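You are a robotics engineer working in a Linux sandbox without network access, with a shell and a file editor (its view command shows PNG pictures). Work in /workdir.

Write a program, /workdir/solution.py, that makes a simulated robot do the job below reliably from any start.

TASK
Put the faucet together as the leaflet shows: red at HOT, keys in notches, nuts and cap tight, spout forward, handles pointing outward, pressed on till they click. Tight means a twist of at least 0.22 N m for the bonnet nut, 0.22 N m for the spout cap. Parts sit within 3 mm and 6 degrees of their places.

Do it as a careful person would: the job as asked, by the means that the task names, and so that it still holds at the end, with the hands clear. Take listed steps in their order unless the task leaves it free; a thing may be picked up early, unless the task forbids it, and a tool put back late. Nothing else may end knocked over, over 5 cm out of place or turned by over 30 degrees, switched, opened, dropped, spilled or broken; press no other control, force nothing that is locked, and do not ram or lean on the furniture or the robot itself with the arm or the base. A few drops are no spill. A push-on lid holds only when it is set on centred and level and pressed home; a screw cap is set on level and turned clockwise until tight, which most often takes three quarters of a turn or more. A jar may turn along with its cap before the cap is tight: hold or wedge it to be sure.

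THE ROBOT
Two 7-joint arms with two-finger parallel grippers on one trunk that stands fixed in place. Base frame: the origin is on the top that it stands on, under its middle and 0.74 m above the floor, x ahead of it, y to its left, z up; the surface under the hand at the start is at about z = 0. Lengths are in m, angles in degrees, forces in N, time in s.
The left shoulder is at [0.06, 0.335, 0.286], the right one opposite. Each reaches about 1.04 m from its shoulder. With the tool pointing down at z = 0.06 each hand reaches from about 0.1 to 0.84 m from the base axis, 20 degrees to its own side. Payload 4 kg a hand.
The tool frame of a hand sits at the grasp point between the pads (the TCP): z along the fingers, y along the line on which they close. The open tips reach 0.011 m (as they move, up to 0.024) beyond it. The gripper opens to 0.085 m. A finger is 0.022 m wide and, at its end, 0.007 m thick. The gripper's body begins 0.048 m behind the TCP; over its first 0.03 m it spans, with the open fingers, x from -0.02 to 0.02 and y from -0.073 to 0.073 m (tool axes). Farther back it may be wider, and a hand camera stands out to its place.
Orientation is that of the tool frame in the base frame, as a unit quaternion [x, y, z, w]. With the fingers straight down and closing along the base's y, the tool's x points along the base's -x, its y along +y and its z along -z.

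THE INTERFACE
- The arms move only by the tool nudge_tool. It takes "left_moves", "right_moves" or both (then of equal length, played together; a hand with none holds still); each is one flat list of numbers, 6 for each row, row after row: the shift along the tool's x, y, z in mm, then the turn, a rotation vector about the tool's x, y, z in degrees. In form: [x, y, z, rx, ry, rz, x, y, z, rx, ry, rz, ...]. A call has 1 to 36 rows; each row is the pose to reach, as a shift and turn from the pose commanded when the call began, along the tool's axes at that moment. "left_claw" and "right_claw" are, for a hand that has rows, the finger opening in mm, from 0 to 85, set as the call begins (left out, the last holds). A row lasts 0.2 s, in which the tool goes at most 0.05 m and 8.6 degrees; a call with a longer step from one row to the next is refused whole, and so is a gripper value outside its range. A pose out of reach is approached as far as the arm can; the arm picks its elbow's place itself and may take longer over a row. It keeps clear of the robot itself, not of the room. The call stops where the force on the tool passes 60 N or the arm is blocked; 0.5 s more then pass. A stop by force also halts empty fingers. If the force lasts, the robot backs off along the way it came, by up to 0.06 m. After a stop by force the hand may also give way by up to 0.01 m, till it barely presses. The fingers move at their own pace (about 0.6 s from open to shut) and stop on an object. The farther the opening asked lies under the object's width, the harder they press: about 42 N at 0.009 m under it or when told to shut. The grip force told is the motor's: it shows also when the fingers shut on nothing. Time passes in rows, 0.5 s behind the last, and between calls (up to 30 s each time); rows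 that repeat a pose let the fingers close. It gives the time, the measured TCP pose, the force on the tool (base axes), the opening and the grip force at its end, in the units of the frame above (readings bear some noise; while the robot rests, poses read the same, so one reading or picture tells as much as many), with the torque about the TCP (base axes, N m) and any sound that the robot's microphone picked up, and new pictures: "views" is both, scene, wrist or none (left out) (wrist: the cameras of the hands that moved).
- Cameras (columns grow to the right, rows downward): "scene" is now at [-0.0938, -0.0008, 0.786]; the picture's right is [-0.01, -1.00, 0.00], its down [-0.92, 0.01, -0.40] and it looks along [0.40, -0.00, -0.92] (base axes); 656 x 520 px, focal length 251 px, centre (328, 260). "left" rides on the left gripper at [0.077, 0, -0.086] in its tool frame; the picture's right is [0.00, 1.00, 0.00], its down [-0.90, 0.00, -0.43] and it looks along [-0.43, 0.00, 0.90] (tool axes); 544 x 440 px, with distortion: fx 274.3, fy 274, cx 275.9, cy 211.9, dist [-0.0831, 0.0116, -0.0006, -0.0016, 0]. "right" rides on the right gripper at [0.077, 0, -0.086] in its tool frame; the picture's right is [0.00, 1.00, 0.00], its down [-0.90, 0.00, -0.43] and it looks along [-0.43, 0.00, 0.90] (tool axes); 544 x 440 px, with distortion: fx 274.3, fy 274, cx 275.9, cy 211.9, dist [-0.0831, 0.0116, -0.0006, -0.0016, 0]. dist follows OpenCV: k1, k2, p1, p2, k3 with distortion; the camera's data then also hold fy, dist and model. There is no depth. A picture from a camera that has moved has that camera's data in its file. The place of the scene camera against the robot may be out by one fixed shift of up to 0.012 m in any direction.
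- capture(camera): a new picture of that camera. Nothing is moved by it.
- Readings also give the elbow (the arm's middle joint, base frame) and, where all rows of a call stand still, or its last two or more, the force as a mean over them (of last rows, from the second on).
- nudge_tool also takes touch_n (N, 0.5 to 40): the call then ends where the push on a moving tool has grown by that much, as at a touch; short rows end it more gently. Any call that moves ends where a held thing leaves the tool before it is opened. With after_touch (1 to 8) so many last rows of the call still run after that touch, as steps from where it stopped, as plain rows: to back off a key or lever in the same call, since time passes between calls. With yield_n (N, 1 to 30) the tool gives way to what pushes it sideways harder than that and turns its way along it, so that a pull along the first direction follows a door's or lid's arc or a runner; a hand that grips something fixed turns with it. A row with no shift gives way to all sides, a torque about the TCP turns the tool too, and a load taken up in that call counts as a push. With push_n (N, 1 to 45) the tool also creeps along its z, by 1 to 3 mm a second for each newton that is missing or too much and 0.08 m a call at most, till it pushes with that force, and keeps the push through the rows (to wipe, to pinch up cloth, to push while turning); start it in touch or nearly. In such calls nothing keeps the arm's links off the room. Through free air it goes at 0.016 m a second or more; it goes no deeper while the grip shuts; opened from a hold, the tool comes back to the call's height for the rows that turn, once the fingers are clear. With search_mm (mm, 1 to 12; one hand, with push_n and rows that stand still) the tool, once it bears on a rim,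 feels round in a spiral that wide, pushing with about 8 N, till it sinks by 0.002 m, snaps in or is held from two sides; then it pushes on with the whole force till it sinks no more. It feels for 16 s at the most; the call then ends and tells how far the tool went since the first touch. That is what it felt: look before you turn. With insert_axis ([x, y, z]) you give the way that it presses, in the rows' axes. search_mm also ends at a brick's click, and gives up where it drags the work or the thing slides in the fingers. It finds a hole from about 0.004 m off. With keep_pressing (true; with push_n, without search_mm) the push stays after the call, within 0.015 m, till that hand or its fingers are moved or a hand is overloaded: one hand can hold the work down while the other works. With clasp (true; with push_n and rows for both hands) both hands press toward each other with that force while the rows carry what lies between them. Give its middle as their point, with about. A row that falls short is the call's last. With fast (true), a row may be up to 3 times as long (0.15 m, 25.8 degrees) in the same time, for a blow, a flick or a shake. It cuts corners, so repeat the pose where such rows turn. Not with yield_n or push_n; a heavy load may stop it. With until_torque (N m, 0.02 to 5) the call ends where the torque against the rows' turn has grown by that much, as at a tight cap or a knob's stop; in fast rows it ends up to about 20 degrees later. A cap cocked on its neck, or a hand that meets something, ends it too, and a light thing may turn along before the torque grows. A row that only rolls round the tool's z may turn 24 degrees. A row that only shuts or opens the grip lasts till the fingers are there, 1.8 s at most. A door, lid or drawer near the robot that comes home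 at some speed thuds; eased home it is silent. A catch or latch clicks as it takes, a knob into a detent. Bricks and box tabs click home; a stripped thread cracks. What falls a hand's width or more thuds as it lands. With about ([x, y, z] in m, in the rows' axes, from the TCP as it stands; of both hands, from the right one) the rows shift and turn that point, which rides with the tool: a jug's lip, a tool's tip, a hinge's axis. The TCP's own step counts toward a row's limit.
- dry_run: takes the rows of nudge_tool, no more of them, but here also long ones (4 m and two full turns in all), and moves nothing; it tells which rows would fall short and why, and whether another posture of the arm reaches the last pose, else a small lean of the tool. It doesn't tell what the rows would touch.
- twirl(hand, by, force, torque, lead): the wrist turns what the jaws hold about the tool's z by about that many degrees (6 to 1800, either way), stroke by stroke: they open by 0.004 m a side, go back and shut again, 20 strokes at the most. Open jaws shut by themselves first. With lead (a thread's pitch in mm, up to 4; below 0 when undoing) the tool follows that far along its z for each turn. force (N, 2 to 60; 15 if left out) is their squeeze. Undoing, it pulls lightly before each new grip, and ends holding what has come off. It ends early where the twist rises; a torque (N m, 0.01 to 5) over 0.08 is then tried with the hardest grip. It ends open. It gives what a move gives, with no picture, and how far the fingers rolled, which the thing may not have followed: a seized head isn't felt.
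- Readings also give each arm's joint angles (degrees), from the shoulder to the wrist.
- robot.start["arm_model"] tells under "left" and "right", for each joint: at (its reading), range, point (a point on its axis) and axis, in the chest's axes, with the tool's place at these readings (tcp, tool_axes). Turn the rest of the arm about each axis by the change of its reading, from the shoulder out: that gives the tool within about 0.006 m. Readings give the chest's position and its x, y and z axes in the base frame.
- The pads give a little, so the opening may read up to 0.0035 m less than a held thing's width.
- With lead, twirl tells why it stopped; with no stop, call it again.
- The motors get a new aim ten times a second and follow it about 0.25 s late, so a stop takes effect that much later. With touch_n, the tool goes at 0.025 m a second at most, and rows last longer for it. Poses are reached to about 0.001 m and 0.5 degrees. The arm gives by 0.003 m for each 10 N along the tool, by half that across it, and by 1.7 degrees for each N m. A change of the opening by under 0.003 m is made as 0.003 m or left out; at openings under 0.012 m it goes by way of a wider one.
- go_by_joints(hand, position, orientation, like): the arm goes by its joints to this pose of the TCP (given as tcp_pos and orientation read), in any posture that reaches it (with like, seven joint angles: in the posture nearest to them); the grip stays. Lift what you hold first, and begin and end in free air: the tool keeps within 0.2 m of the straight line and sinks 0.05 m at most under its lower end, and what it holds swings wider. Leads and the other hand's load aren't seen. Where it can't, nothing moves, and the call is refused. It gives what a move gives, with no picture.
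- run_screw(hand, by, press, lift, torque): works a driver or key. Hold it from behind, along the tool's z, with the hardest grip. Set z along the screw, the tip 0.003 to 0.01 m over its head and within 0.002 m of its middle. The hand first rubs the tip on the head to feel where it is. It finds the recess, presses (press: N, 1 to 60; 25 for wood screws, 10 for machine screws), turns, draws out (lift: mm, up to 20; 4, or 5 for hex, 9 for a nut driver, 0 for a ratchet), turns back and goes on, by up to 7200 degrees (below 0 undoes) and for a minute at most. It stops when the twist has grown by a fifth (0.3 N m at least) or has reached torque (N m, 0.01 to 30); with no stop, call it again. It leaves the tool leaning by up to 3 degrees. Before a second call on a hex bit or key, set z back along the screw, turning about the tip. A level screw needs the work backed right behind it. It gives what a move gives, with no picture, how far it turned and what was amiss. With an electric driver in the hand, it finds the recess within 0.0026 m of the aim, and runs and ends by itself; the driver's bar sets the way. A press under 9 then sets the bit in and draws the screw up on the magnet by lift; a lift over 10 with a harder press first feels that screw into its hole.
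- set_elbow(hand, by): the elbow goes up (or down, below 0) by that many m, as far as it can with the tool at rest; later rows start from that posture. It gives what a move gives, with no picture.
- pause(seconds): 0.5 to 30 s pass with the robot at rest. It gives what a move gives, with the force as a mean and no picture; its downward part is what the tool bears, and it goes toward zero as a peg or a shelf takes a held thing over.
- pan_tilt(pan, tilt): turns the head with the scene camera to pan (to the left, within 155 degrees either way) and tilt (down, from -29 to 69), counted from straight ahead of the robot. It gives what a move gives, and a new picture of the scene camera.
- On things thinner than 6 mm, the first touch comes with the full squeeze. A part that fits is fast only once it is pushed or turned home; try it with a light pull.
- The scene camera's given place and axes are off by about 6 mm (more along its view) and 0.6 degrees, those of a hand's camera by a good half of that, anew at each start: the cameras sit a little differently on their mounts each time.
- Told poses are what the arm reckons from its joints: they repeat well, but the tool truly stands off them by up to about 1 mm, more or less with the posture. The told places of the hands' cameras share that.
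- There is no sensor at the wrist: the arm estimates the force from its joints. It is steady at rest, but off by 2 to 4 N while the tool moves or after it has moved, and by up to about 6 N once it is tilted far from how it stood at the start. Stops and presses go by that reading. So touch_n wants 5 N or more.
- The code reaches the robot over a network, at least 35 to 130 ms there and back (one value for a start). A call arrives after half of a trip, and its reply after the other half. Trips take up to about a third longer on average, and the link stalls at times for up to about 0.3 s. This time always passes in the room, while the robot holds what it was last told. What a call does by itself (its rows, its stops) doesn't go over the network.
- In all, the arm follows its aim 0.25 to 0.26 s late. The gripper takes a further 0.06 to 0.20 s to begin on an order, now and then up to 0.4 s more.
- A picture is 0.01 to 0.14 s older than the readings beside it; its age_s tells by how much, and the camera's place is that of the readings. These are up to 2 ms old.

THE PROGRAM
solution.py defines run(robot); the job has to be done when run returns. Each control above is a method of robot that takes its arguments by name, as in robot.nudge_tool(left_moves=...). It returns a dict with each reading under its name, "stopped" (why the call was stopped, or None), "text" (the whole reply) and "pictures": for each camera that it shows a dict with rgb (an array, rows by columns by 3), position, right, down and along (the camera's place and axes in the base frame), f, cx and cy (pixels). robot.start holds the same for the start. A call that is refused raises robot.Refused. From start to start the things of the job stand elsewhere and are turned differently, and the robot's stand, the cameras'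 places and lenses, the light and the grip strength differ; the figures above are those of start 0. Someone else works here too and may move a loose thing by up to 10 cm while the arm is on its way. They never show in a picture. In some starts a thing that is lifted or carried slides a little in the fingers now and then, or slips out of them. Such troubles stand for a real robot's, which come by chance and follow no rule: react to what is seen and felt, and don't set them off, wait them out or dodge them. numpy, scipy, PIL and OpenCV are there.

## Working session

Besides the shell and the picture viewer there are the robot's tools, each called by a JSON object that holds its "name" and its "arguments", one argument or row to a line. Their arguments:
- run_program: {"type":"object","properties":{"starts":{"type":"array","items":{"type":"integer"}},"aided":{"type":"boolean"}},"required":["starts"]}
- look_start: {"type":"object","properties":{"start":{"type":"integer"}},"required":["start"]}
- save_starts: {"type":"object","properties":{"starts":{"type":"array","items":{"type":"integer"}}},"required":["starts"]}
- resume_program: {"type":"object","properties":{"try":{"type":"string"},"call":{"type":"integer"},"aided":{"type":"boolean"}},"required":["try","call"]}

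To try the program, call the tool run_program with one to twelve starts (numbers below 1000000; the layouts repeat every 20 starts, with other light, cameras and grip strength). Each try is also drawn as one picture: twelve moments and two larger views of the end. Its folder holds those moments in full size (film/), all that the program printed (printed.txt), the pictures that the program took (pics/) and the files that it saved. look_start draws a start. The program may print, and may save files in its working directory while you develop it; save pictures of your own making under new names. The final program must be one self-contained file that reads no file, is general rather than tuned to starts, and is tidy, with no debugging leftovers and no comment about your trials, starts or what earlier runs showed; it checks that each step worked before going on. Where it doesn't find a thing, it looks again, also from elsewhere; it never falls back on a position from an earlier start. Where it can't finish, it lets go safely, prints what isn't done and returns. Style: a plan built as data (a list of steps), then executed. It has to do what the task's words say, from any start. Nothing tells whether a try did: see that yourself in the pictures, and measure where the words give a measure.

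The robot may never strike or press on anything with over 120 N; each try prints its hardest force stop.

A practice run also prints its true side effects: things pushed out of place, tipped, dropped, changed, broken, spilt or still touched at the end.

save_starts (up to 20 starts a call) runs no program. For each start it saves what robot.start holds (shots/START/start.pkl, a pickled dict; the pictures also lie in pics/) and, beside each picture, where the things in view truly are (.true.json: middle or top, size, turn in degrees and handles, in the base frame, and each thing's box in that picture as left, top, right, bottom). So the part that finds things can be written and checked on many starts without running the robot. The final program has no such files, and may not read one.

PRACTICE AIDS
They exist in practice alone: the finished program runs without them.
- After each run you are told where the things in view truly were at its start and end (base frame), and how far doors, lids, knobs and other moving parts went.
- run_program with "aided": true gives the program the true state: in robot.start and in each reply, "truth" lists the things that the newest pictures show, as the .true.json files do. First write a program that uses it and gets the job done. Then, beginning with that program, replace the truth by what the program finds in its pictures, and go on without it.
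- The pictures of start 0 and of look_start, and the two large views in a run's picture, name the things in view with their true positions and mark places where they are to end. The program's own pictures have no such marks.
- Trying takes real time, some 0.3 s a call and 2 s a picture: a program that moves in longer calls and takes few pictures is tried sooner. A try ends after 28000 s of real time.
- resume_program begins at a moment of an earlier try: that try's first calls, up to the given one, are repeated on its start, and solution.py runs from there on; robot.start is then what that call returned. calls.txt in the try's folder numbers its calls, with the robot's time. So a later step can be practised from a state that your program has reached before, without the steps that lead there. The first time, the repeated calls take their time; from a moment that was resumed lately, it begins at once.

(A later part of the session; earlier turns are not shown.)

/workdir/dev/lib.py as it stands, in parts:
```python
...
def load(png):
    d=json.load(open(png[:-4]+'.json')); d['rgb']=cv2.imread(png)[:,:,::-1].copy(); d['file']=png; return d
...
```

```bash
cd /workdir && cat src/h_bench.py src/i_plan.py
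```

```text
# ---------------------------------------------------------------- finding things

WORK_AREA = ((-0.1, -0.6), (0.8, 0.75))
SURE = 0.48  # the confidence that counts as found
CLOSE_ENOUGH = 1.7 * MM  # the pixel size at which a part can be told from the others


class Bench:
    """The things on the table, and the looking that keeps their poses up to date."""

    def __init__(self, robot, parts):
        self.parts, self.body, self.board, self.leaflet, self.stand = parts, body(), board(), leaflet(), robot_stand()
        self.stand.pose = np.eye(4)
        self.room = Room([self.stand, self.body, self.board, self.leaflet, *parts])
        self.rig = Rig(robot, self.room)
        self.views = [self.rig.view(robot.start['pictures']['scene'])]
        self.table, self.body_poses = None, {}

    def placed(self, *but):
        return [thing for thing in self.room.things if thing.pose is not None and thing not in but]

    def screens(self, thing):
        """The things that may hide it."""
        return self.placed(thing, self.board)

    def missing(self):
        return [part for part in self.parts if part.pose is None and all(arm.load is not part for arm in self.rig.arms)]

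    def ground(self, points):
        """The height of what a loose part would lie on at each of the points."""
        heights = np.zeros(len(points))
        for thing, index in ((self.board, 0), (self.body, 0), (self.body, 1)):
            if thing.pose is not None:
                block = thing.shapes[index]
                heights[block.covers(carry_back(thing.pose, points))] = (block.centre + block.half)[2]
        return heights

    def on_table(self, points, margin=0.0):
        return self.table.shapes[0].covers(carry_back(self.table.pose, points), margin)

    def survey(self):
        """Finds the faucet and the room round it, and calibrates the cameras on the faucet."""
        for pan in (0, 35, -35, 70, -70):
            if self.find_large(self.body, 0.5):
                break
            self.views = [self.rig.turn_head(pan)]
        else:
            raise Setback('the faucet body is nowhere in sight')
        self.find_furniture(self.views[-1])
        for arm in sorted(self.rig.arms, key=lambda arm: -arm.tool[2, 3]):
            self.rig.park(arm)
        self.look_from_head()
        head_view, rough = self.views[-1], slack((12, 12, 1), (0.1, 0.1, 1.5))
        for arm in self.rig.arms[::-1]:
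            views = self.rig.look_round(arm, carry(self.body.pose, 0.07 * Z), (0.28, 0.24, 0.28, 0.24), 60)
            if len(views) < 3:
                raise Setback(f'the {arm.name} hand cannot look at the faucet body')
            self.body.pose = polish(self.body, self.body.pose, views, slack((10, 10, 0), (0, 0, 1)), blurs=(2, 2, 1))
            calibrate(self.body, views, rough)
            if confidence(self.body, self.body.pose, views) < 0.45:
                raise Setback('the faucet body is not where it seemed to be')
            self.body_poses[arm] = self.body.pose
            self.views += views
            calibrate(self.body, [head_view], slack((0.5, 0.5, 0.5)))
            self.find_furniture(head_view)
        self.find_parts()

    def look_from_head(self):
        middle = carry(self.body.pose, np.array([-0.1, 0.22, 0]))
        self.views = [self.rig.turn_head(np.degrees(np.arctan2(middle[1], middle[0] + 0.09)))]
        self.find_furniture(self.views[-1])

    def find_large(self, thing, least, views=None, yaws=(0, 360)):
        """Looks for the body, the board or the leaflet; it keeps its pose if there is no better one."""
        views = views or self.views
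        masks = [view.beside(self.placed(thing, *self.parts)) for view in views]
        chart = Map(views, masks, ((-0.2, -0.9), (1, 0.9)), 10 * MM, lambda points: 0)
        poses = [] if thing.pose is None else [thing.pose]
        for pose in itertools.islice(chart.likely_poses(thing, thing.rests, yaws), 5):
            for spread in (slack((15, 15, 0), (0, 0, 4)), slack((25, 25, 0))):
                pose = fit(thing, polish(thing, pose, views, spread), views, slack((10, 10, 0), (0, 0, 3)))
                poses.append(pose)
        scores = [agreement(thing, pose, views)[0][0] for pose in poses]
        if max(scores, default=0) > least:
            thing.pose = poses[np.argmax(scores)]
        return thing.pose is not None

    def find_furniture(self, view):
        """The leaflet and the board, which face the user as the faucet does, and the table with its walls."""
        for thing in (self.leaflet, self.board):
            self.find_large(thing, 0.3, [view], yaw_of(self.body.pose) + np.array([-35, 35]))
        cells = grid(*[np.arange(-200, 200) * 6 * MM] * 2, [0])
        points = carry(self.body.pose, cells)
        shown = view.shows(points)
        likeness = sample(view.likeness('table'), view.project(points).reshape(400, 400, 2)) * shown.reshape(400, 400)
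        table = cv2.erode(likeness, np.ones((7, 7))).ravel() > 0.6
        if not table.any():
            raise Setback('the table is not in sight')
        low, high = np.percentile(cells[table], (0.1, 99.9), axis=0) + [[-0.025], [0.025]]
        self.table = Thing('table', [Block('table', *np.c_[low, high][:2] / MM, (-1, 0))])
        self.table.pose = self.body.pose
        walls = [(self.body.pose[:3, :3] @ normal, edge) for normal, edge in ((X, high[0]), (Y, high[1]), (-Y, -low[1]))
                 if np.sum(shown & (cells @ normal > edge + 0.03)) > 1500]
        self.room.walls = [np.r_[normal, edge + normal @ self.body.pose[:3, 3]] for normal, edge in walls]

    def look(self, target, distances, variety=35):
        """Adds views of the target, by the hand that is best placed for it."""
        def awkwardness(arm):
            return abs(length((target - arm.shoulder)[:2]) - 0.45) + 0.12 * (arm in self.rig.parked)

        for arm in sorted(self.rig.arms, key=awkwardness):
            views = self.rig.look_round(arm, target, distances, variety)
            if views:
                self.views += views
                return views
        return []

    def find_parts(self, wanted=None):
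        """Looks until all parts are found: over the board, at doubtful spots, then wherever no close view has been."""
        centre = (self.body if self.board.pose is None else self.board).centre if wanted is None else wanted
        self.look(centre, (0.36, 0.36), 40)
        if self.board.pose is not None:
            self.board.pose = fit(self.board, self.board.pose, self.views, slack((6, 6, 0), (0, 0, 2)),
                                  [self.body], (8, 6, 4, 2))
        cells = grid(*[np.arange(low, high, 0.04) for low, high in zip(*WORK_AREA)], [0.02])
        cells = cells[self.on_table(cells, 0.01) & (self.room.gaps(np.c_[cells + 0.03 * Z, np.zeros(len(cells))]) > 0)]
        cells, visited = cells[np.argsort(length(cells - centre))], []
        for _ in range(16):
            doubtful = self.identify()
            if not self.missing():
                return
            targets = [*doubtful, *cells[~self.seen_closely(cells)]]
            targets = [spot for spot in targets if all(length(spot - other) > 0.05 for other in visited)]
            for target in targets[:8]:
                visited.append(target)
                if self.look(target, (0.29,)):
                    break
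            else:
                return

    def seen_closely(self, points):
        seen = np.zeros(len(points), bool)
        for view in self.views:
            shows = view.shows(points) & (view.pixel_size(points) < CLOSE_ENOUGH)
            for thing in self.placed(self.board):
                shows[shows] = ~thing.hides(carry_back(thing.pose, points[shows] + 0.02 * Z),
                                            carry_back(thing.pose, view.eye))
            seen |= shows
        return seen

    def is_vacant(self, thing, pose):
        """Whether the thing could be at the pose, on the table and not in another thing."""
        points = carry(pose, np.vstack([thinned(thing.skin[:, :3], 60), thing.middle]))
        gaps = [other.distance(carry_back(other.pose, points)) for other in self.placed(thing, self.board)]
        return np.mean(np.min(gaps, 0) < MM) < 0.12 and self.on_table(points).all()

    def identify(self, any_rest=False):
        """Places the missing parts that the views show clearly, the clearest first; returns the doubtful spots."""
        missing, guesses, doubtful, least = self.missing(), {}, [], None
        if not missing:
            return []
        masks = [view.beside(self.placed(self.board)) * (1 - view.beside([self.table])) for view in self.views]
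        fine, coarse = (Map(self.views, masks, WORK_AREA, pitch, self.ground) for pitch in (3.5 * MM, 6 * MM))
        for part in missing:
            if part.name not in guesses:
                guesses[part.name] = self.guess(part, fine if part.reach < 0.08 else coarse, any_rest)
        ranked = sorted(((*guess, part) for part in missing for guess in guesses[part.name]), key=lambda g: -g[0])
        for score, pose, part in ranked:
            if part.pose is None and score > 0.22 and self.is_vacant(part, pose):
                centre = carry(pose, part.middle)
                if score > (least or (SURE if any_rest else 0.6)) and self.seen_closely(centre[None])[0]:
                    part.pose, least = pose, least or max(SURE, score - 0.2)
                else:
                    doubtful.append(centre)
        return self.identify(True) if least or not any_rest else doubtful

    def guess(self, part, chart, any_rest):
        """Poses that the part may have, each with the confidence in it."""
        guesses, screens = [], self.screens(part)
        for rests in [part.rests[:1], part.rests[1:]][:1 + any_rest]:
            poses = (pose for pose in chart.likely_poses(part, rests) if self.is_vacant(part, pose))
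            for pose in itertools.islice(poses, 5):
                views = best_views(carry(pose, part.middle), self.views)
                spin = 0 if part.round and abs(pose[2, 2]) > 0.99 else 10
                pose = polish(part, pose, views, slack((6, 6, 0), (0, 0, spin)), screens)
                guesses.append((confidence(part, pose, views, screens), pose))
        for score, pose in sorted(guesses, key=lambda guess: -guess[0])[:2 * any_rest]:
            if 0.25 < score < 0.6:
                guesses.append(self.measure(part, pose, best_views(carry(pose, part.middle), self.views)))
        return [(score * (1 if pose[2, 2] > 0.99 else 0.92), pose) for score, pose in guesses]

    def at_rest(self, part, pose):
        """The nearest pose in which the part lies on the ground in one of its usual ways."""
        spins = [turn(Z, spin) for spin in (range(0, 360, 5) if part.round else [0])]
        rest = max((rest @ spin for rest in part.rests for spin in spins), key=lambda rest: rest[2, :3] @ pose[2, :3])
        level = turn(Z, yaw_of(pose @ invert(rest))) @ rest
        level[:2, 3] += carry(pose - level, part.middle)[:2]
        lowest = carry(level, part.skin[:, :3])
        return shift(z=np.median(self.ground(lowest[lowest[:, 2] < MM]))) @ level

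    def measure(self, part, pose, views):
        """The part's exact pose near a rough one, at rest unless it clearly leans, and the confidence in it."""
        screens, lean = self.screens(part), 0.3 / part.reach
        level = polish(part, self.at_rest(part, pose), views, slack((4, 4, 0), (0, 0, 5)), screens, (1, 1, 0))
        level = fit(part, level, views, slack((3, 3, 0.7), (0, 0, 4)), screens, (3, 2, 1.5), self.at_rest(part, level))
        results = [(confidence(part, level, views, screens), level)]
        for free in (level, pose):
            for scale in (1, 0.5):
                free = polish(part, free, views, scale * slack((3, 3, 3), (lean, lean, 4)), screens, (1, 1, 0))
            free = fit(part, free, views, slack((3, 3, 3), (8, 8, 4)), screens, (3, 2, 1.5, 1.5))
            askew = length(free[2, :3] - level[2, :3] if not part.round else free[:3, 2] - level[:3, 2]) * part.reach
            if max(askew, abs(carry(free - level, part.middle)[2])) > 2 * MM:
                results.append((confidence(part, free, views, screens) - 0.03, free))
        return max(results, key=lambda result: result[0])


# ---------------------------------------------------------------- choosing grasps

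APPROACH = 0.05  # from how far back the open fingers come in


@dataclass
class Stance:
    """How an arm stands to hold a part at a pose: its tool pose there, its postures before and after."""
    cost: float
    tool: np.ndarray
    opening: float
    backed_off: np.ndarray
    lifted: np.ndarray


@dataclass
class Move:
    """One carrying of a part, from where it is to the target pose."""
    arm: Arm
    grasp: Grasp
    pick: Stance
    place: Stance
    target: np.ndarray
    final: bool

    @property
    def cost(self):
        return self.grasp.penalty + self.pick.cost + self.place.cost + effort(self.pick.lifted, self.place.lifted) / 8


class Planner:
    """Finds the moves that take one part to its place, by way of the table where one grasp will not do."""

    def __init__(self, bench, part):
        self.bench, self.rig, self.part = bench, bench.rig, part
        self.stances, self.rises, self.least_gap = {}, {}, 0.8 * MM

    def rise(self, pose):
        """How far the part has to be lifted from a pose to be clear of what is round it."""
        key = np.round(carry(pose, np.array([0 * Z, Z])), 3).tobytes() if self.part.round else pose.tobytes()
        if key not in self.rises:
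            rises = np.arange(0.03, 0.125, 0.005)
            balls = placed(np.array([shift(z=rise) @ pose for rise in rises]), load_balls(self.part, UPRIGHT))
            gaps = np.minimum(self.bench.room.gaps(balls, [self.part]).min(1), TRAVEL_GAP + MM)
            self.rises[key] = rises[np.argmax(gaps >= gaps.max() - MM / 2)]
        return self.rises[key]

    def stance(self, arm, grasp, pose):
        tool = pose @ grasp.tool
        key = arm, grasp.width, (np.round(tool, 4) + 0.0).tobytes()
        if key not in self.stances:
            self.stances[key] = self.find_stance(arm, grasp, tool, pose) if tool[2, 2] < -0.35 else None
        return self.stances[key]

    def find_stance(self, arm, grasp, tool, pose):
        def gap(rows, opening, ground=True):
            return self.rig.clearance(arm, joints[rows], opening, [self.part], False, False, ground).min()

        back, up = -APPROACH * tool[:3, 2], self.rise(pose) * Z
        tools = [frame(way) @ tool for way in (0 * Z, back / 3, back, up / 3, up)]
        for twist in TWISTS:
            joints = list(itertools.takewhile(lambda row: row is not None, (arm.posture(t, twist) for t in tools)))
            if len(joints) < len(tools):
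                continue
            joints = np.array(joints)
            if np.ptp(joints, axis=0).max() > 45 or gap([0, 3, 4], grasp.width) < self.least_gap:
                continue
            for spare in (0.024, 0.014, 0.008):
                opening = grasp.width + spare
                if gap([0, 1], opening) > self.least_gap and gap([2], opening) > 5 * MM:
                    to_limits = np.min(np.minimum(joints - JOINT_RANGES[:, 0], JOINT_RANGES[:, 1] - joints))
                    cost = (12 * MM / max(gap([0], opening, ground=False) + MM, MM) + 0.024 / spare + abs(twist) / 40
                            + 3 / (to_limits + 3) + np.degrees(np.arccos(min(-tool[2, 2], 1))) / 40)
                    return Stance(cost, tool, opening, joints[2], joints[4])
        return None

    def moves(self, source, targets, final=False):
        """The moves from the source pose to one of the targets, the best first."""
        found = []
        for arm, grasp in itertools.product(self.rig.arms, self.part.grasps):
            pick = (grasp.final or not final) and self.stance(arm, grasp, source)
            for target in targets if pick else ():
                lying = self.part.round and abs(target[2, 2]) < 0.5
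                for pose in [target @ turn(Z, half - grasp.spin) for half in (0, 180)] if lying else [target]:
                    place = self.stance(arm, grasp, pose)
                    found += [Move(arm, grasp, pick, place, pose, final)] if place else []
        return sorted(found, key=lambda move: move.cost)

    def free_spots(self, near):
        """Places on the table with room for the part and a hand, the handiest first."""
        spots = grid(*[np.arange(low, high, 0.03) for low, high in zip(*WORK_AREA)], [0])
        spots = spots[self.bench.on_table(spots, self.part.reach + 0.06)]
        balls = np.c_[spots + 0.005 * Z, np.full(len(spots), self.part.reach + 0.01)]
        gaps = self.bench.room.gaps(balls, [self.part], table=False)
        spans = np.array([length((spots - arm.shoulder)[:, :2]) for arm in self.rig.arms])
        costs = length(spots - near) + 2 * np.maximum(np.abs(spans - 0.46).max(0) - 0.14, 0) - 6 * gaps
        chosen = []
        for i in np.argsort(costs):
            if gaps[i] > 0.012 and len(chosen) < 5 and all(length(spots[i] - other) > 0.08 for other in chosen):
                chosen.append(spots[i])
        return chosen

    def table_poses(self, spot, way):
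        """The part set down on a spot in one way, turned in all directions."""
        way = frame(-carry(way, self.part.middle) * (1, 1, 0)) @ way
        return [frame(spot) @ turn(Z, yaw) @ way for yaw in range(0, 360, 30)]

    def first_move(self, source, goal, spots, stops, ways):
        """The first move toward the goal with so many stops on the spots, each more upright than the last; or None."""
        if not stops:
            spins = range(0, 360, 15) if self.part.round and self.part.key is None else [0]
            return next(iter(self.moves(source, [goal @ turn(Z, spin) for spin in spins], True)), None)
        for spot, way in itertools.product(spots, ways):
            better = [other for other in ways if tilt_of(other) < tilt_of(way) - 20]
            if (stops > 1) != (tilt_of(way) > 45):
                continue
            tried = set()
            for move in self.moves(source, self.table_poses(spot, way)):
                settled = self.bench.at_rest(self.part, move.target)
                key = np.round(settled[:3, 2 if self.part.round and stops > 1 else 0], 1).tobytes()
                if key not in tried and self.first_move(settled, goal, [spot], stops - 1, better):
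                    return move
                tried.add(key)
        return None

    def next_move(self, goal):
        spots = self.free_spots((self.part.centre + goal[:3, 3]) / 2 * (1, 1, 0))
        for self.least_gap, stops in ((0.8 * MM, range(3)), (-1.5 * MM, range(4))):
            self.stances = {}
            for count in stops:
                move = self.first_move(self.part.pose, goal, spots, count, self.part.set_downs)
                if move:
                    return move
        return None
```

```bash
cd /workdir && cat dev/lib.py dev/build.py dev/proto.py; cat /tmp/t15.py /tmp/t16.py
```

```text
import glob,json,pickle,os,sys,time
os.environ["OMP_NUM_THREADS"]=os.environ["OPENBLAS_NUM_THREADS"]="1"
_src=''.join(open(f).read() for f in sorted(glob.glob('/workdir/src/*.py')))
exec(compile(_src,'/tmp/all.py','exec')); open('/tmp/all.py','w').write(_src)
np.set_printoptions(precision=2,suppress=True,linewidth=200)
def load(png):
    d=json.load(open(png[:-4]+'.json')); d['rgb']=cv2.imread(png)[:,:,::-1].copy(); d['file']=png; return d
def save(f,im): cv2.imwrite(f,np.ascontiguousarray(im[:,:,::-1]))
def truth(s):
    T={}
    for c in ('scene','left','right'):
        for t in json.load(open(f'/workdir/shots/{s}/pics/000_{c}.true.json'))['things']: T[(t['name'],tuple(t['centre']))]=t
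    return list(T.values())
def tiles(ims,cols):
    H=max(i.shape[0] for i in ims); W=max(i.shape[1] for i in ims)
    ims=[cv2.copyMakeBorder(i,0,H-i.shape[0]+2,0,W-i.shape[1]+2,0) for i in ims]
    while len(ims)%cols: ims.append(np.zeros_like(ims[0]))
    return np.vstack([np.hstack(ims[i:i+cols]) for i in range(0,len(ims),cols)])
def overlay(v,things,size=380,spots=False,pad=1.25,gain=1.3,draw=True):
    if not isinstance(things,list): things=[things]
    t=things[0]; uv=v.project(carry(t.pose,t.skin[::7,:3])); lo,hi=uv.min(0),uv.max(0); c=(lo+hi)/2; w=max(hi-lo)*pad+6; s=size/w
    M=np.array([[s,0,size/2-s*c[0]],[0,s,size/2-s*c[1]]]); im=cv2.warpAffine(v.rgb,M,(size,size),flags=cv2.INTER_CUBIC)
    im=np.clip(im*float(gain),0,255).astype(np.uint8)
    if draw:
      for t in things:
        e,sp,col=t.seen_from(v.eye,t.pose,400)
        for p in (v.project(e[:,:3])-c)*s+size/2: cv2.circle(im,tuple(np.round(np.clip(p,-9999,9999)*16).astype(int)),10,(0,255,0),-1,cv2.LINE_AA,4)
        if spots:
            for p in (v.project(sp)-c)*s+size/2: cv2.circle(im,tuple(np.round(p).astype(int)),1,(255,0,255),-1)
    return im
def make(name):
    return {'red cartridge':lambda:cartridge('red'),'blue cartridge':lambda:cartridge('blue'),'diverter valve':diverter,'bearing ring':ring,'spout':spout,'bonnet nut':nut,'hot handle':lambda:handle('red'),'cold handle':lambda:handle('blue'),'spout cap':cap,'leaflet':leaflet,'faucet parts board':board,'faucet body':body}[name]()
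def true_pose(t,th):
    n=t['name']; yaw=t['yaw']+(90 if n in('leaflet','faucet parts board','faucet body') else 180 if 'handle' in n else -90 if n=='spout' else 0)
    if n=='leaflet': return frame([*t['centre'][:2],0])@turn(Z,yaw)@shift(-.101)@th.rests[0]
    return frame(t['centre'])@turn(Z,yaw)@frame(-th.middle)
def world(s):
    out=[]
    for t in truth(s):
        th=make(t['name']); th.pose=true_pose(t,th); th.true=t; out.append(th)
    return out
RUNS={int(d.split('start')[1]):d for d in sorted(glob.glob('/workdir/runs/01[123]_start*')) if os.path.exists(d+'/log.pkl')}
def dataset(s,cal=True):
    """views (with .tag,.cam) of a collected run, truth world, cameras"""
    d=RUNS[s]; log=pickle.load(open(d+'/log.pkl','rb')); fs=[f for f in sorted(glob.glob(d+'/pics/*.png')) if not os.path.basename(f).startswith('000')]
    arms=[Arm('left',1),Arm('right',-1)]; cams={'left':arms[0].camera,'right':arms[1].camera,'scene':Camera()}; V=[]
    for f,l in zip(fs,log):
        for a,(t,j,o) in zip(arms,l['arms']): a.tool,a.joints,a.opening=t,j,o
        v=View(load(f),cams[l['cam']],np.vstack([a.balls(wrist=a.name!=l['cam']) for a in arms])); v.tag,v.cam,v.file=l['tag'],l['cam'],f; V.append(v)
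    if cal and os.path.exists(d+'/cal.pkl'):
        for k,e in pickle.load(open(d+'/cal.pkl','rb')).items(): cams[k].error=e
    return V,world(s%20),cams
def named(W,n): return [t for t in W if t.name==n][0]
import sys,glob
s=''.join(open(f).read() for f in sorted(glob.glob('/workdir/src/*.py')))
for f in sys.argv[1:]: s+='\n\n'+open(f).read()
open('/workdir/solution.py','w').write(s.rstrip()+'\n'); compile(s,'solution.py','exec'); print(len(s.split('\n')),'lines')
import numpy as np, cv2, pickle, json
from scipy.spatial.transform import Rotation as Rot
CAM_P=np.array([0.077,0,-0.086])
a=np.radians(25.4)
CAM_R=np.array([[0,1,0],[-np.cos(a),0,-np.sin(a)],[-np.sin(a),0,np.cos(a)]]).T
def down(yaw=0.,pitch=0.):
    return Rot.from_euler('z',yaw,degrees=True).as_matrix()@Rot.from_euler('y',-pitch,degrees=True).as_matrix()@np.diag([-1.,1,-1])
def tip(w): return 0.0105+np.sqrt(0.05715**2-(w/2-0.0049)**2)-0.043
MODEL=pickle.load(open('/workdir/shots/0/start.pkl','rb'))['arm_model']
CH=np.array([0,0,0.2857])
def fk(h,q):
    m=MODEL[h]; R=np.eye(3); t=CH.copy(); ax=[]; pt=[]
    for i in range(7):
        a=np.array(m['axis'][i]); a/=np.linalg.norm(a); p=np.array(m['point'][i])
        ax.append(R@a); pt.append(R@p+t)
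        Ri=Rot.from_rotvec(a*np.radians(q[i]-m['at'][i])).as_matrix()
        t=t+R@(p-Ri@p); R=R@Ri
    return R@m['tcp']+t,R@np.array(m['tool_axes']).T,np.array(ax),np.array(pt)
def ik(h,p,R):
    best=None
    W=p-R[:,2]*0.3095; S=np.array([.06,.335 if h=='left' else -.335,.286]); az=np.degrees(np.arctan2(W[1]-S[1],W[0]-S[0]))
    for j7 in (-120,0,120):
        q=np.array([-az if h=='left' else az,20,0,100,0,60,j7],float); fr=[0,1,3,4,5,6]
        for it in range(40):
            pp,RR,ax,pt=fk(h,q); e=np.r_[p-pp,.3*Rot.from_matrix(R@RR.T).as_rotvec()]
            J=np.c_[np.cross(ax,pp-pt),.3*ax].T[:,fr]
            d=J.T@np.linalg.solve(J@J.T+1e-4*np.eye(6),e); q[fr]+=np.degrees(np.clip(d,-.4,.4))
            if np.linalg.norm(e)<1e-5: break
        q=(q+180)%360-180; r=np.array(MODEL[h]['range'])
        m=min((q-r[:,0]).min(),(r[:,1]-q).min())
        if np.linalg.norm(e)<1e-3 and (best is None or m>best[0]): best=(m,q)
    return best[1] if best and best[0]>0 else None
class Bot:
    def __init__(s,robot):
        s.r=robot; s.last=robot.start; s.truth={}; s.note()
    def note(s):
        seen={}
        for t in s.last.get('truth',[]): seen.setdefault(t['name'],[]).append(t)
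        s.truth.update(seen)
    def pose(s,h):
        return np.array(s.last[h+'_tcp_pos']),Rot.from_quat(s.last[h+'_orientation']).as_matrix()
    def say(s,h,tag,p=None):
        L=s.last; extra=[l for l in L['text'].split('\n') if not l.startswith(('time_s','left_','right_','chest','head','left joints','right joints'))]
        print(tag,h[0],'t',L['time_s'],'p',L[h+'_tcp_pos'],'' if p is None else 'err %s'%np.round((np.array(L[h+'_tcp_pos'])-p)*1000,1),'F',L[h+'_force'],'w',L[h+'_width'],'g',L[h+'_gripper_force'],extra or '',[f'{k}={v}' for k,v in L.items() if not k.startswith(('time_s','left','right','chest','head','text','truth','pictures','stopped'))] or '')
    def move(s,h,p,R=None,claw=None,step=0.04,astep=8,hold=0,**kw):
        p0,R0=s.pose(h); R=R0 if R is None else R; p=np.array(p)
        d=R0.T@(p-p0); w=Rot.from_matrix(R0.T@R).as_rotvec(degrees=True)
        n=int(max(1,np.ceil(np.linalg.norm(d)/step),np.ceil(np.linalg.norm(w)/astep)))
        rows=[list(d*1000*k/n)+list(w*k/n) for k in range(1,n+1)]; rows+=[rows[-1]]*hold
        if claw is not None: kw[h+'_claw']=claw
        kw[h+'_moves']=[float(v) for r in rows[:36] for v in r]
        s.last=s.r.nudge_tool(**kw); s.say(h,'move',p); return s.last
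    def still(s,h,n=1,claw=None,**kw):
        if claw is not None: kw[h+'_claw']=claw
        s.last=s.r.nudge_tool(**{h+'_moves':[0.]*6*n},**kw); s.say(h,'still'); return s.last
    def jump(s,h,p,R):
        q=ik(h,np.array(p),R); assert q is not None
        s.last=s.r.go_by_joints(hand=h,position=[float(v) for v in p],orientation=Rot.from_matrix(R).as_quat().tolist(),like=q.tolist())
        s.say(h,'jump',np.array(p)); print('   want',np.round(q),'got',s.last[h+'_joint angles'],'elbow',s.last[h+'_elbow'])
    def snap(s,h,name=None):
        r=s.r.capture(camera=h); p=r['pictures'][h]; s.last['truth']=r.get('truth',[]); s.note()
        if name: cv2.imwrite(name+'.png',p['rgb'][:,:,::-1])
        return p
    def tell(s,*names):
        for n in names: print('   TRUE',n,[(t['centre'],t['yaw'],t['tilt']) for t in s.truth[n]])
    def twirl(s,h,**kw):
        s.last=s.r.twirl(hand=h,**kw); s.say(h,'twirl')
import sys; sys.path.insert(0,'/tmp')
from t13 import *
GO={'red cartridge':(SEAT_Y,72,-90),'blue cartridge':(-SEAT_Y,72,90),'diverter':(0,114,0),'bearing ring':(0,86,0),'spout':(0,80,180),'spout cap':(0,134,0),'red handle':(SEAT_Y,114.7,90),'blue handle':(-SEAT_Y,114.7,-90)}
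ONLY=[(0,'blue '),(1,'spout'),(1,'blue '),(3,'blue '),(9,'red c'),(4,'blue '),(16,'red c')]
def tb(s):
    W=world(s); b=Bench(Fake(s),parts()); B=named(W,'faucet body').pose; b.body.pose=B; b.board.pose=named(W,'board').pose; b.leaflet.pose=named(W,'leaflet').pose
    b.table=Thing('table',[Block('table',(-500,300),(-900,700),(-1,0))]); b.table.pose=B
    b.room.walls=[np.r_[B[:3,i],B[:3,i]@B[:3,3]+d] for i,d in ((0,.295),(1,.695))]
    f=[x for x in (s,s+20) if os.path.exists(f'/tmp/poses{x}.pkl')]; P=pickle.load(open(f'/tmp/poses{f[0]}.pkl','rb')) if f else [None]*10
    for t,p in zip(b.parts,P):
        tr=[x for x in W if x.name==t.name and not hasattr(x,'used')]
        if tr:
            tr[0].used=1; t.pose=p if p is not None and tr[0].true['tilt'] else b.at_rest(t,tr[0].pose)
            if s==0 and t.name=='blue handle': t.pose=frame([.1,.17,0])@turn(Z,90)@shift(-.027,-.017)@t.rests[2]
        elif t.name=='diverter': t.pose=frame([.095,0,0] if s==0 else [.11,.02,0])
    return b
if __name__=='__main__':
  for s in map(int,sys.argv[1:]):
    b=tb(s); print(s,end=' '); T0=time.time(); P=b.parts
    for t,y in [(P[3],0),(P[4],0),(P[6],SEAT_Y),(P[7],-SEAT_Y),(P[9],0),(P[8],0),(P[0],0),(P[5],0),(P[1],0),(P[2],0)]:
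        y,z,yaw=GO.get(t.name,(y,92,0)); goal=b.body.pose@shift(0,y*MM,z*MM)@turn(Z,yaw); o=''
        if len(ONLY) and (s,t.name[:5]) not in ONLY and t.name!='diverter': t.pose=goal; continue
        if t.pose is None: print(t.name,'unknown',end=' | '); continue
        try:
            for k in range(4):
                m=Planner(b,t).next_move(goal)
                if not m: raise Setback()
                o+=f'{m.arm.name[0].upper()}{m.cost:.0f}'+(' ' if m.final else f'>{tilt_of(m.target):.0f} '); t.pose=b.at_rest(t,m.target)
                if m.final: break
        except Setback as e: o+='FAIL'
        t.pose=goal; print(t.name[:3],o,end='| ')
    print(round(time.time()-T0),flush=True)
import sys; sys.path.insert(0,'/tmp')
from t15 import *
def why(b,t,pose,top=4):
    P=Planner(b,t); R=[]
    for arm in b.rig.arms:
        for i,g in enumerate(t.grasps):
            tool=pose@g.tool
            if tool[2,2]>.1: continue
            js=[j for j in (arm.posture(tool,tw) for tw in TWISTS) if j is not None]
            balls=placed(tool[None],np.vstack([hand_balls(g.width),hand_balls(g.width+.012),WRIST_BALLS]))[0]
            gp=b.room.gaps(balls,[t]); k=np.argmin(gp); who=[o.name for o in b.placed(t) if abs(o.distance(carry_back(o.pose,balls[k:k+1,:3]))[0]-balls[k,3]-o.berth-gp[k])<1e-6]
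            R.append((round(gp[k]*1000,1),arm.name[0],len(js),g.pitch,round(g.width*1000),round(np.degrees(np.arccos(-tool[2,2]))),who,(carry_back(tool,balls[k,:3])*1000).round().tolist(),bool(P.stance(arm,g,pose))))
    print('  ok',sum(r[-1] for r in R),'ik',sum(r[2]>0 for r in R),'of',len(R))
    for r in sorted([r for r in R if r[2]],key=lambda r:-r[0])[:top]: print('   ',*r)
if __name__=='__main__':
  for s,i in ((0,2),(1,0),(1,2),(3,4),(9,3),(14,8)):
    b=tb(s); t=b.parts[i]; print(s,t.name,t.centre,round(tilt_of(t.pose))); why(b,t,t.pose,3)
    if i in(0,2):
        y,z,yaw=GO[t.name]; print('  goal'); t.grasps=[g for g in t.grasps if Planner(b,t).stance(b.rig.arms[0],g,t.pose) or Planner(b,t).stance(b.rig.arms[1],g,t.pose)]; why(b,t,b.body.pose@shift(0,y*MM,z*MM)@turn(Z,yaw),2)
```

View /workdir/start0/pics/000_scene.png

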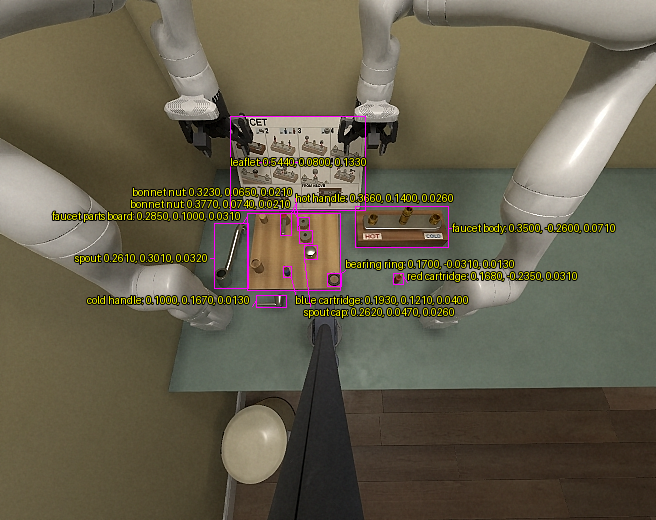

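```bash
cd /workdir && cat /tmp/t13.py /tmp/t10.py | head -80; ls runs | tail -20; python3 - <<'E'
import json
for t in json.load(open('shots/0/pics/000_scene.true.json'))['things']: print(t)
E
```

```text
import sys; sys.path.insert(0,'/tmp')
from t10 import *
def quick(s):
    V,W,cams=dataset(s); b=Bench(Fake(s),parts()); b.body.pose=named(W,'faucet body').pose
    S=[v for v in V if v.tag=='scene'][-1:]; calibrate(b.body,S,slack((.5,.5,.5)))
    for t,p in zip(b.parts+[b.board,b.leaflet],pickle.load(open(f'/tmp/poses{s}.pkl','rb'))): t.pose=p
    b.table=Thing('table',[Block('table',(-500,300),(-900,700),(-1,0))]); b.table.pose=b.body.pose; b.views=V
    return b,V,W,S
if __name__=='__main__':
  for s in [r for r in RUNS if r!=34]:
    b,V,W,S=quick(s); print(s,end=' ')
    for t in b.parts[3:5]:
        vs=[v for v in V if v.tag==t.name][-2:]; tr=named(W,t.name); sc,t.pose=b.measure(t,t.pose,vs)
        if tilt_of(t.pose)>1: continue
        for vv in (vs,vs[:1],vs[1:]):
            k=find_key(t,t.pose,vv); print('none' if k is None else f'{wrapped(yaw_of(k)-yaw_of(tr.pose)):.1f}',end=' ')
        print(end='| ')
    print()
  ims=[]
  b,V,W,S=quick(0); t=b.parts[2]; vs=[v for v in V if v.tag==t.name]; t.pose=named(W,t.name).pose
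  ims+=[overlay(v,[t],330,draw=False,pad=1.6) for v in vs+S]
  G=b.guess(t,Map(V,[v.beside(b.placed(b.board,t))*(1-v.beside([b.table])) for v in V],WORK_AREA,.0035,b.ground),True); print([(round(float(a),2),round(length(carry(p,t.middle)-t.centre)*1000),round(tilt_of(p))) for a,p in G])
  b,V,W,S=quick(32); t=b.parts[9]; t.pose=frame([.11,.02,0]); ims+=[overlay(v,[t],330,pad=4,draw=False) for v in best_views(t.centre,V,3)]
  save('/tmp/a.png',tiles(ims,6))
import sys; sys.path.insert(0,'/workdir/dev')
from lib import *
class Fake:
    def __init__(s,n): s.start=pickle.load(open(f'/workdir/shots/{n%20}/start.pkl','rb'))
def parts(): return [spout(),handle('red'),handle('blue'),cartridge('red'),cartridge('blue'),cap(),nut(),nut(),ring(),diverter()]
def bench(s):
    V,W,cams=dataset(s); b=Bench(Fake(s),parts()); b.body.pose=named(W,'faucet body').pose
    S=[v for v in V if v.tag=='scene'][-1:]; calibrate(b.body,S,slack((.5,.5,.5))); b.views=S; b.find_furniture(S[0])
    return b,V,W,S
if __name__=='__main__':
  for s in map(int,sys.argv[1:]):
    t0=time.time(); b,V,W,S=bench(s); Bp=b.body.pose
    print(s,np.array([e[3]-e[:3]@Bp[:3,3] for e in b.room.walls]),*[(difference(t.pose,named(W,t.name).pose,t.middle)*[1e3,1e3,1,1,1,57])[[0,1,5]].round() for t in (b.board,b.leaflet)],end=' ')
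    b.views=S+[v for v in V if v.tag in('wide','body')]
    b.board.pose=fit(b.board,b.board.pose,b.views,slack((6,6,0),(0,0,2)),[b.body],(8,6,4,2)); print((difference(b.board.pose,named(W,'board').pose)*[1e3,1e3,1,1,1,57])[[0,1,5]].round(1))
    D=b.identify(); print('   ',end='')
    for t in b.parts:
        tr=[x for x in W if x.name==t.name]
        if t.pose is None:
            print(t.name[:6],'MISS',[f'{b.appraise(t,x.pose)[0]:.2f}' for x in tr],[any(length(d-x.centre)<.04 for d in D) for x in tr],end=' | '); continue
        d=min([length(t.centre-x.centre)*1000 for x in tr]+[999]); print(f"{t.name[:6]} {confidence(t,t.pose,best_views(t.centre,b.views),b.screens(t)):.2f} {d:.0f}{'!!' if d>12 else ''}",end=' | ')
    print(len(D),round(time.time()-t0))
005_start5
006_start5
007_start5
008_start5
009_start5
010_start5
011_start0
011_start13
012_start21
012_start23
012_start24
012_start26
012_start27
012_start28
012_start29
012_start30
012_start32
012_start34
012_start36
012_start38
{'name': 'red cartridge', 'centre': [0.168, -0.235, 0.031], 'size': [0.023, 0.02, 0.062], 'yaw': -60.0, 'tilt': 0, 'foot_top_z': [0.0, 0.062], 'box': [393, 273, 403, 284]}
{'name': 'blue cartridge', 'centre': [0.193, 0.121, 0.04], 'size': [0.023, 0.02, 0.062], 'yaw': -6.0, 'tilt': 0, 'foot_top_z': [0.009, 0.071], 'box': [283, 266, 291, 277]}
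{'name': 'bearing ring', 'centre': [0.17, -0.031, 0.013], 'size': [0.042, 0.042, 0.008], 'yaw': 165.0, 'tilt': 0, 'foot_top_z': [0.009, 0.017], 'box': [327, 273, 341, 286]}
{'name': 'spout', 'centre': [0.261, 0.301, 0.032], 'size': [0.041, 0.218, 0.101], 'yaw': 79.0, 'tilt': 14, 'foot_top_z': [-0.044, 0.107], 'box': [214, 223, 248, 288]}
{'name': 'bonnet nut', 'centre': [0.377, 0.074, 0.021], 'size': [0.038, 0.038, 0.024], 'yaw': -170.0, 'tilt': 0, 'foot_top_z': [0.009, 0.033], 'box': [297, 217, 309, 230]}
{'name': 'hot handle', 'centre': [0.366, 0.14, 0.026], 'size': [0.09, 0.036, 0.034], 'yaw': 0.0, 'tilt': 0, 'foot_top_z': [0.009, 0.043], 'box': [280, 213, 291, 235]}
{'name': 'bonnet nut', 'centre': [0.323, 0.065, 0.021], 'size': [0.038, 0.038, 0.024], 'yaw': 90.0, 'tilt': 0, 'foot_top_z': [0.009, 0.033], 'box': [299, 230, 312, 243]}
{'name': 'cold handle', 'centre': [0.1, 0.167, 0.013], 'size': [0.09, 0.036, 0.034], 'yaw': -92.0, 'tilt': 101, 'foot_top_z': [-0.012, 0.037], 'box': [256, 295, 286, 307]}
{'name': 'spout cap', 'centre': [0.262, 0.047, 0.026], 'size': [0.04, 0.04, 0.034], 'yaw': -21.0, 'tilt': 0, 'foot_top_z': [0.009, 0.043], 'box': [304, 245, 317, 259]}
{'name': 'leaflet', 'centre': [0.544, 0.08, 0.133], 'size': [0.42, 0.193, 0.265], 'yaw': -90.0, 'tilt': 0, 'foot_top_z': [0.0, 0.265], 'box': [230, 116, 365, 210]}
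{'name': 'faucet body', 'centre': [0.35, -0.26, 0.071], 'size': [0.3, 0.12, 0.142], 'yaw': -90.0, 'tilt': 0, 'foot_top_z': [0.0, 0.142], 'box': [355, 206, 448, 247]}
{'name': 'faucet parts board', 'centre': [0.285, 0.1, 0.031], 'size': [0.3, 0.29, 0.061], 'yaw': -90.0, 'tilt': 0, 'foot_top_z': [0.0, 0.061], 'box': [247, 213, 340, 290]}
```

```bash
cd /workdir && grep -h -E "^twirl" runs/00*/printed.txt runs/010*/printed.txt | cut -c1-420 | head -5; grep -h -E "snap" runs/0*/printed.txt | cut -c1-400 | head -2; tail -3 runs/012_start34/printed.txt | cut -c1-500; tail -4 runs/012_start34/calls.txt | cut -c1-400
```

```text
twirl r t 154.8 p [0.3993, -0.3116, 0.1168]  F [-1.9, 1.1, -1.2] w 0.058 g 0.1 ['fingers rolled: 1030.0', 'strokes: 6'] ['fingers rolled=1030.0', 'strokes=6']
twirl r t 178.1 p [0.3993, -0.3121, 0.1167]  F [-2.6, 0.1, -0.8] w 0.0576 g 0.1 ['fingers rolled: 72.0', 'strokes: 3', 'stopped: the twist at the wrist rose to the torque asked for'] ['fingers rolled=72.0', 'strokes=3']
twirl r t 276.0 p [0.3999, -0.1086, 0.1162]  F [-0.9, 0.6, -1.3] w 0.0576 g 0.1 ['fingers rolled: 1000.0', 'strokes: 6'] ['fingers rolled=1000.0', 'strokes=6']
twirl r t 301.4 p [0.3998, -0.1085, 0.1155]  F [-1.0, 1.1, -0.7] w 0.0576 g 0.1 ['fingers rolled: 95.0', 'strokes: 3', 'stopped: the twist at the wrist rose to the torque asked for'] ['fingers rolled=95.0', 'strokes=3']
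twirl r t 396.2 p [0.4006, -0.2096, 0.1781]  F [-2.3, 0.7, -1.3] w 0.0 g 28.5 ['fingers rolled: 0.0', 'strokes: 0', 'stopped: the jaws are shut, and hold nothing'] ['fingers rolled=0.0', 'strokes=0']
still l t 549.5 p [0.4005, -0.1087, 0.1716]  F [-3.3, 4.8, 20.0] w 0.0 g 29.9 ['heard: snap'] ['heard=snap']
still r t 587.4 p [0.4014, -0.3116, 0.1714]  F [-4.6, 2.1, 17.6] w 0.0 g 29.9 ['heard: snap'] ['heard=snap']
SETBACK the left arm cannot go there: it found no way there; nothing moved
err [0.58 0.09] [0.58 0.09]
1 2.7 s go_by_joints
```

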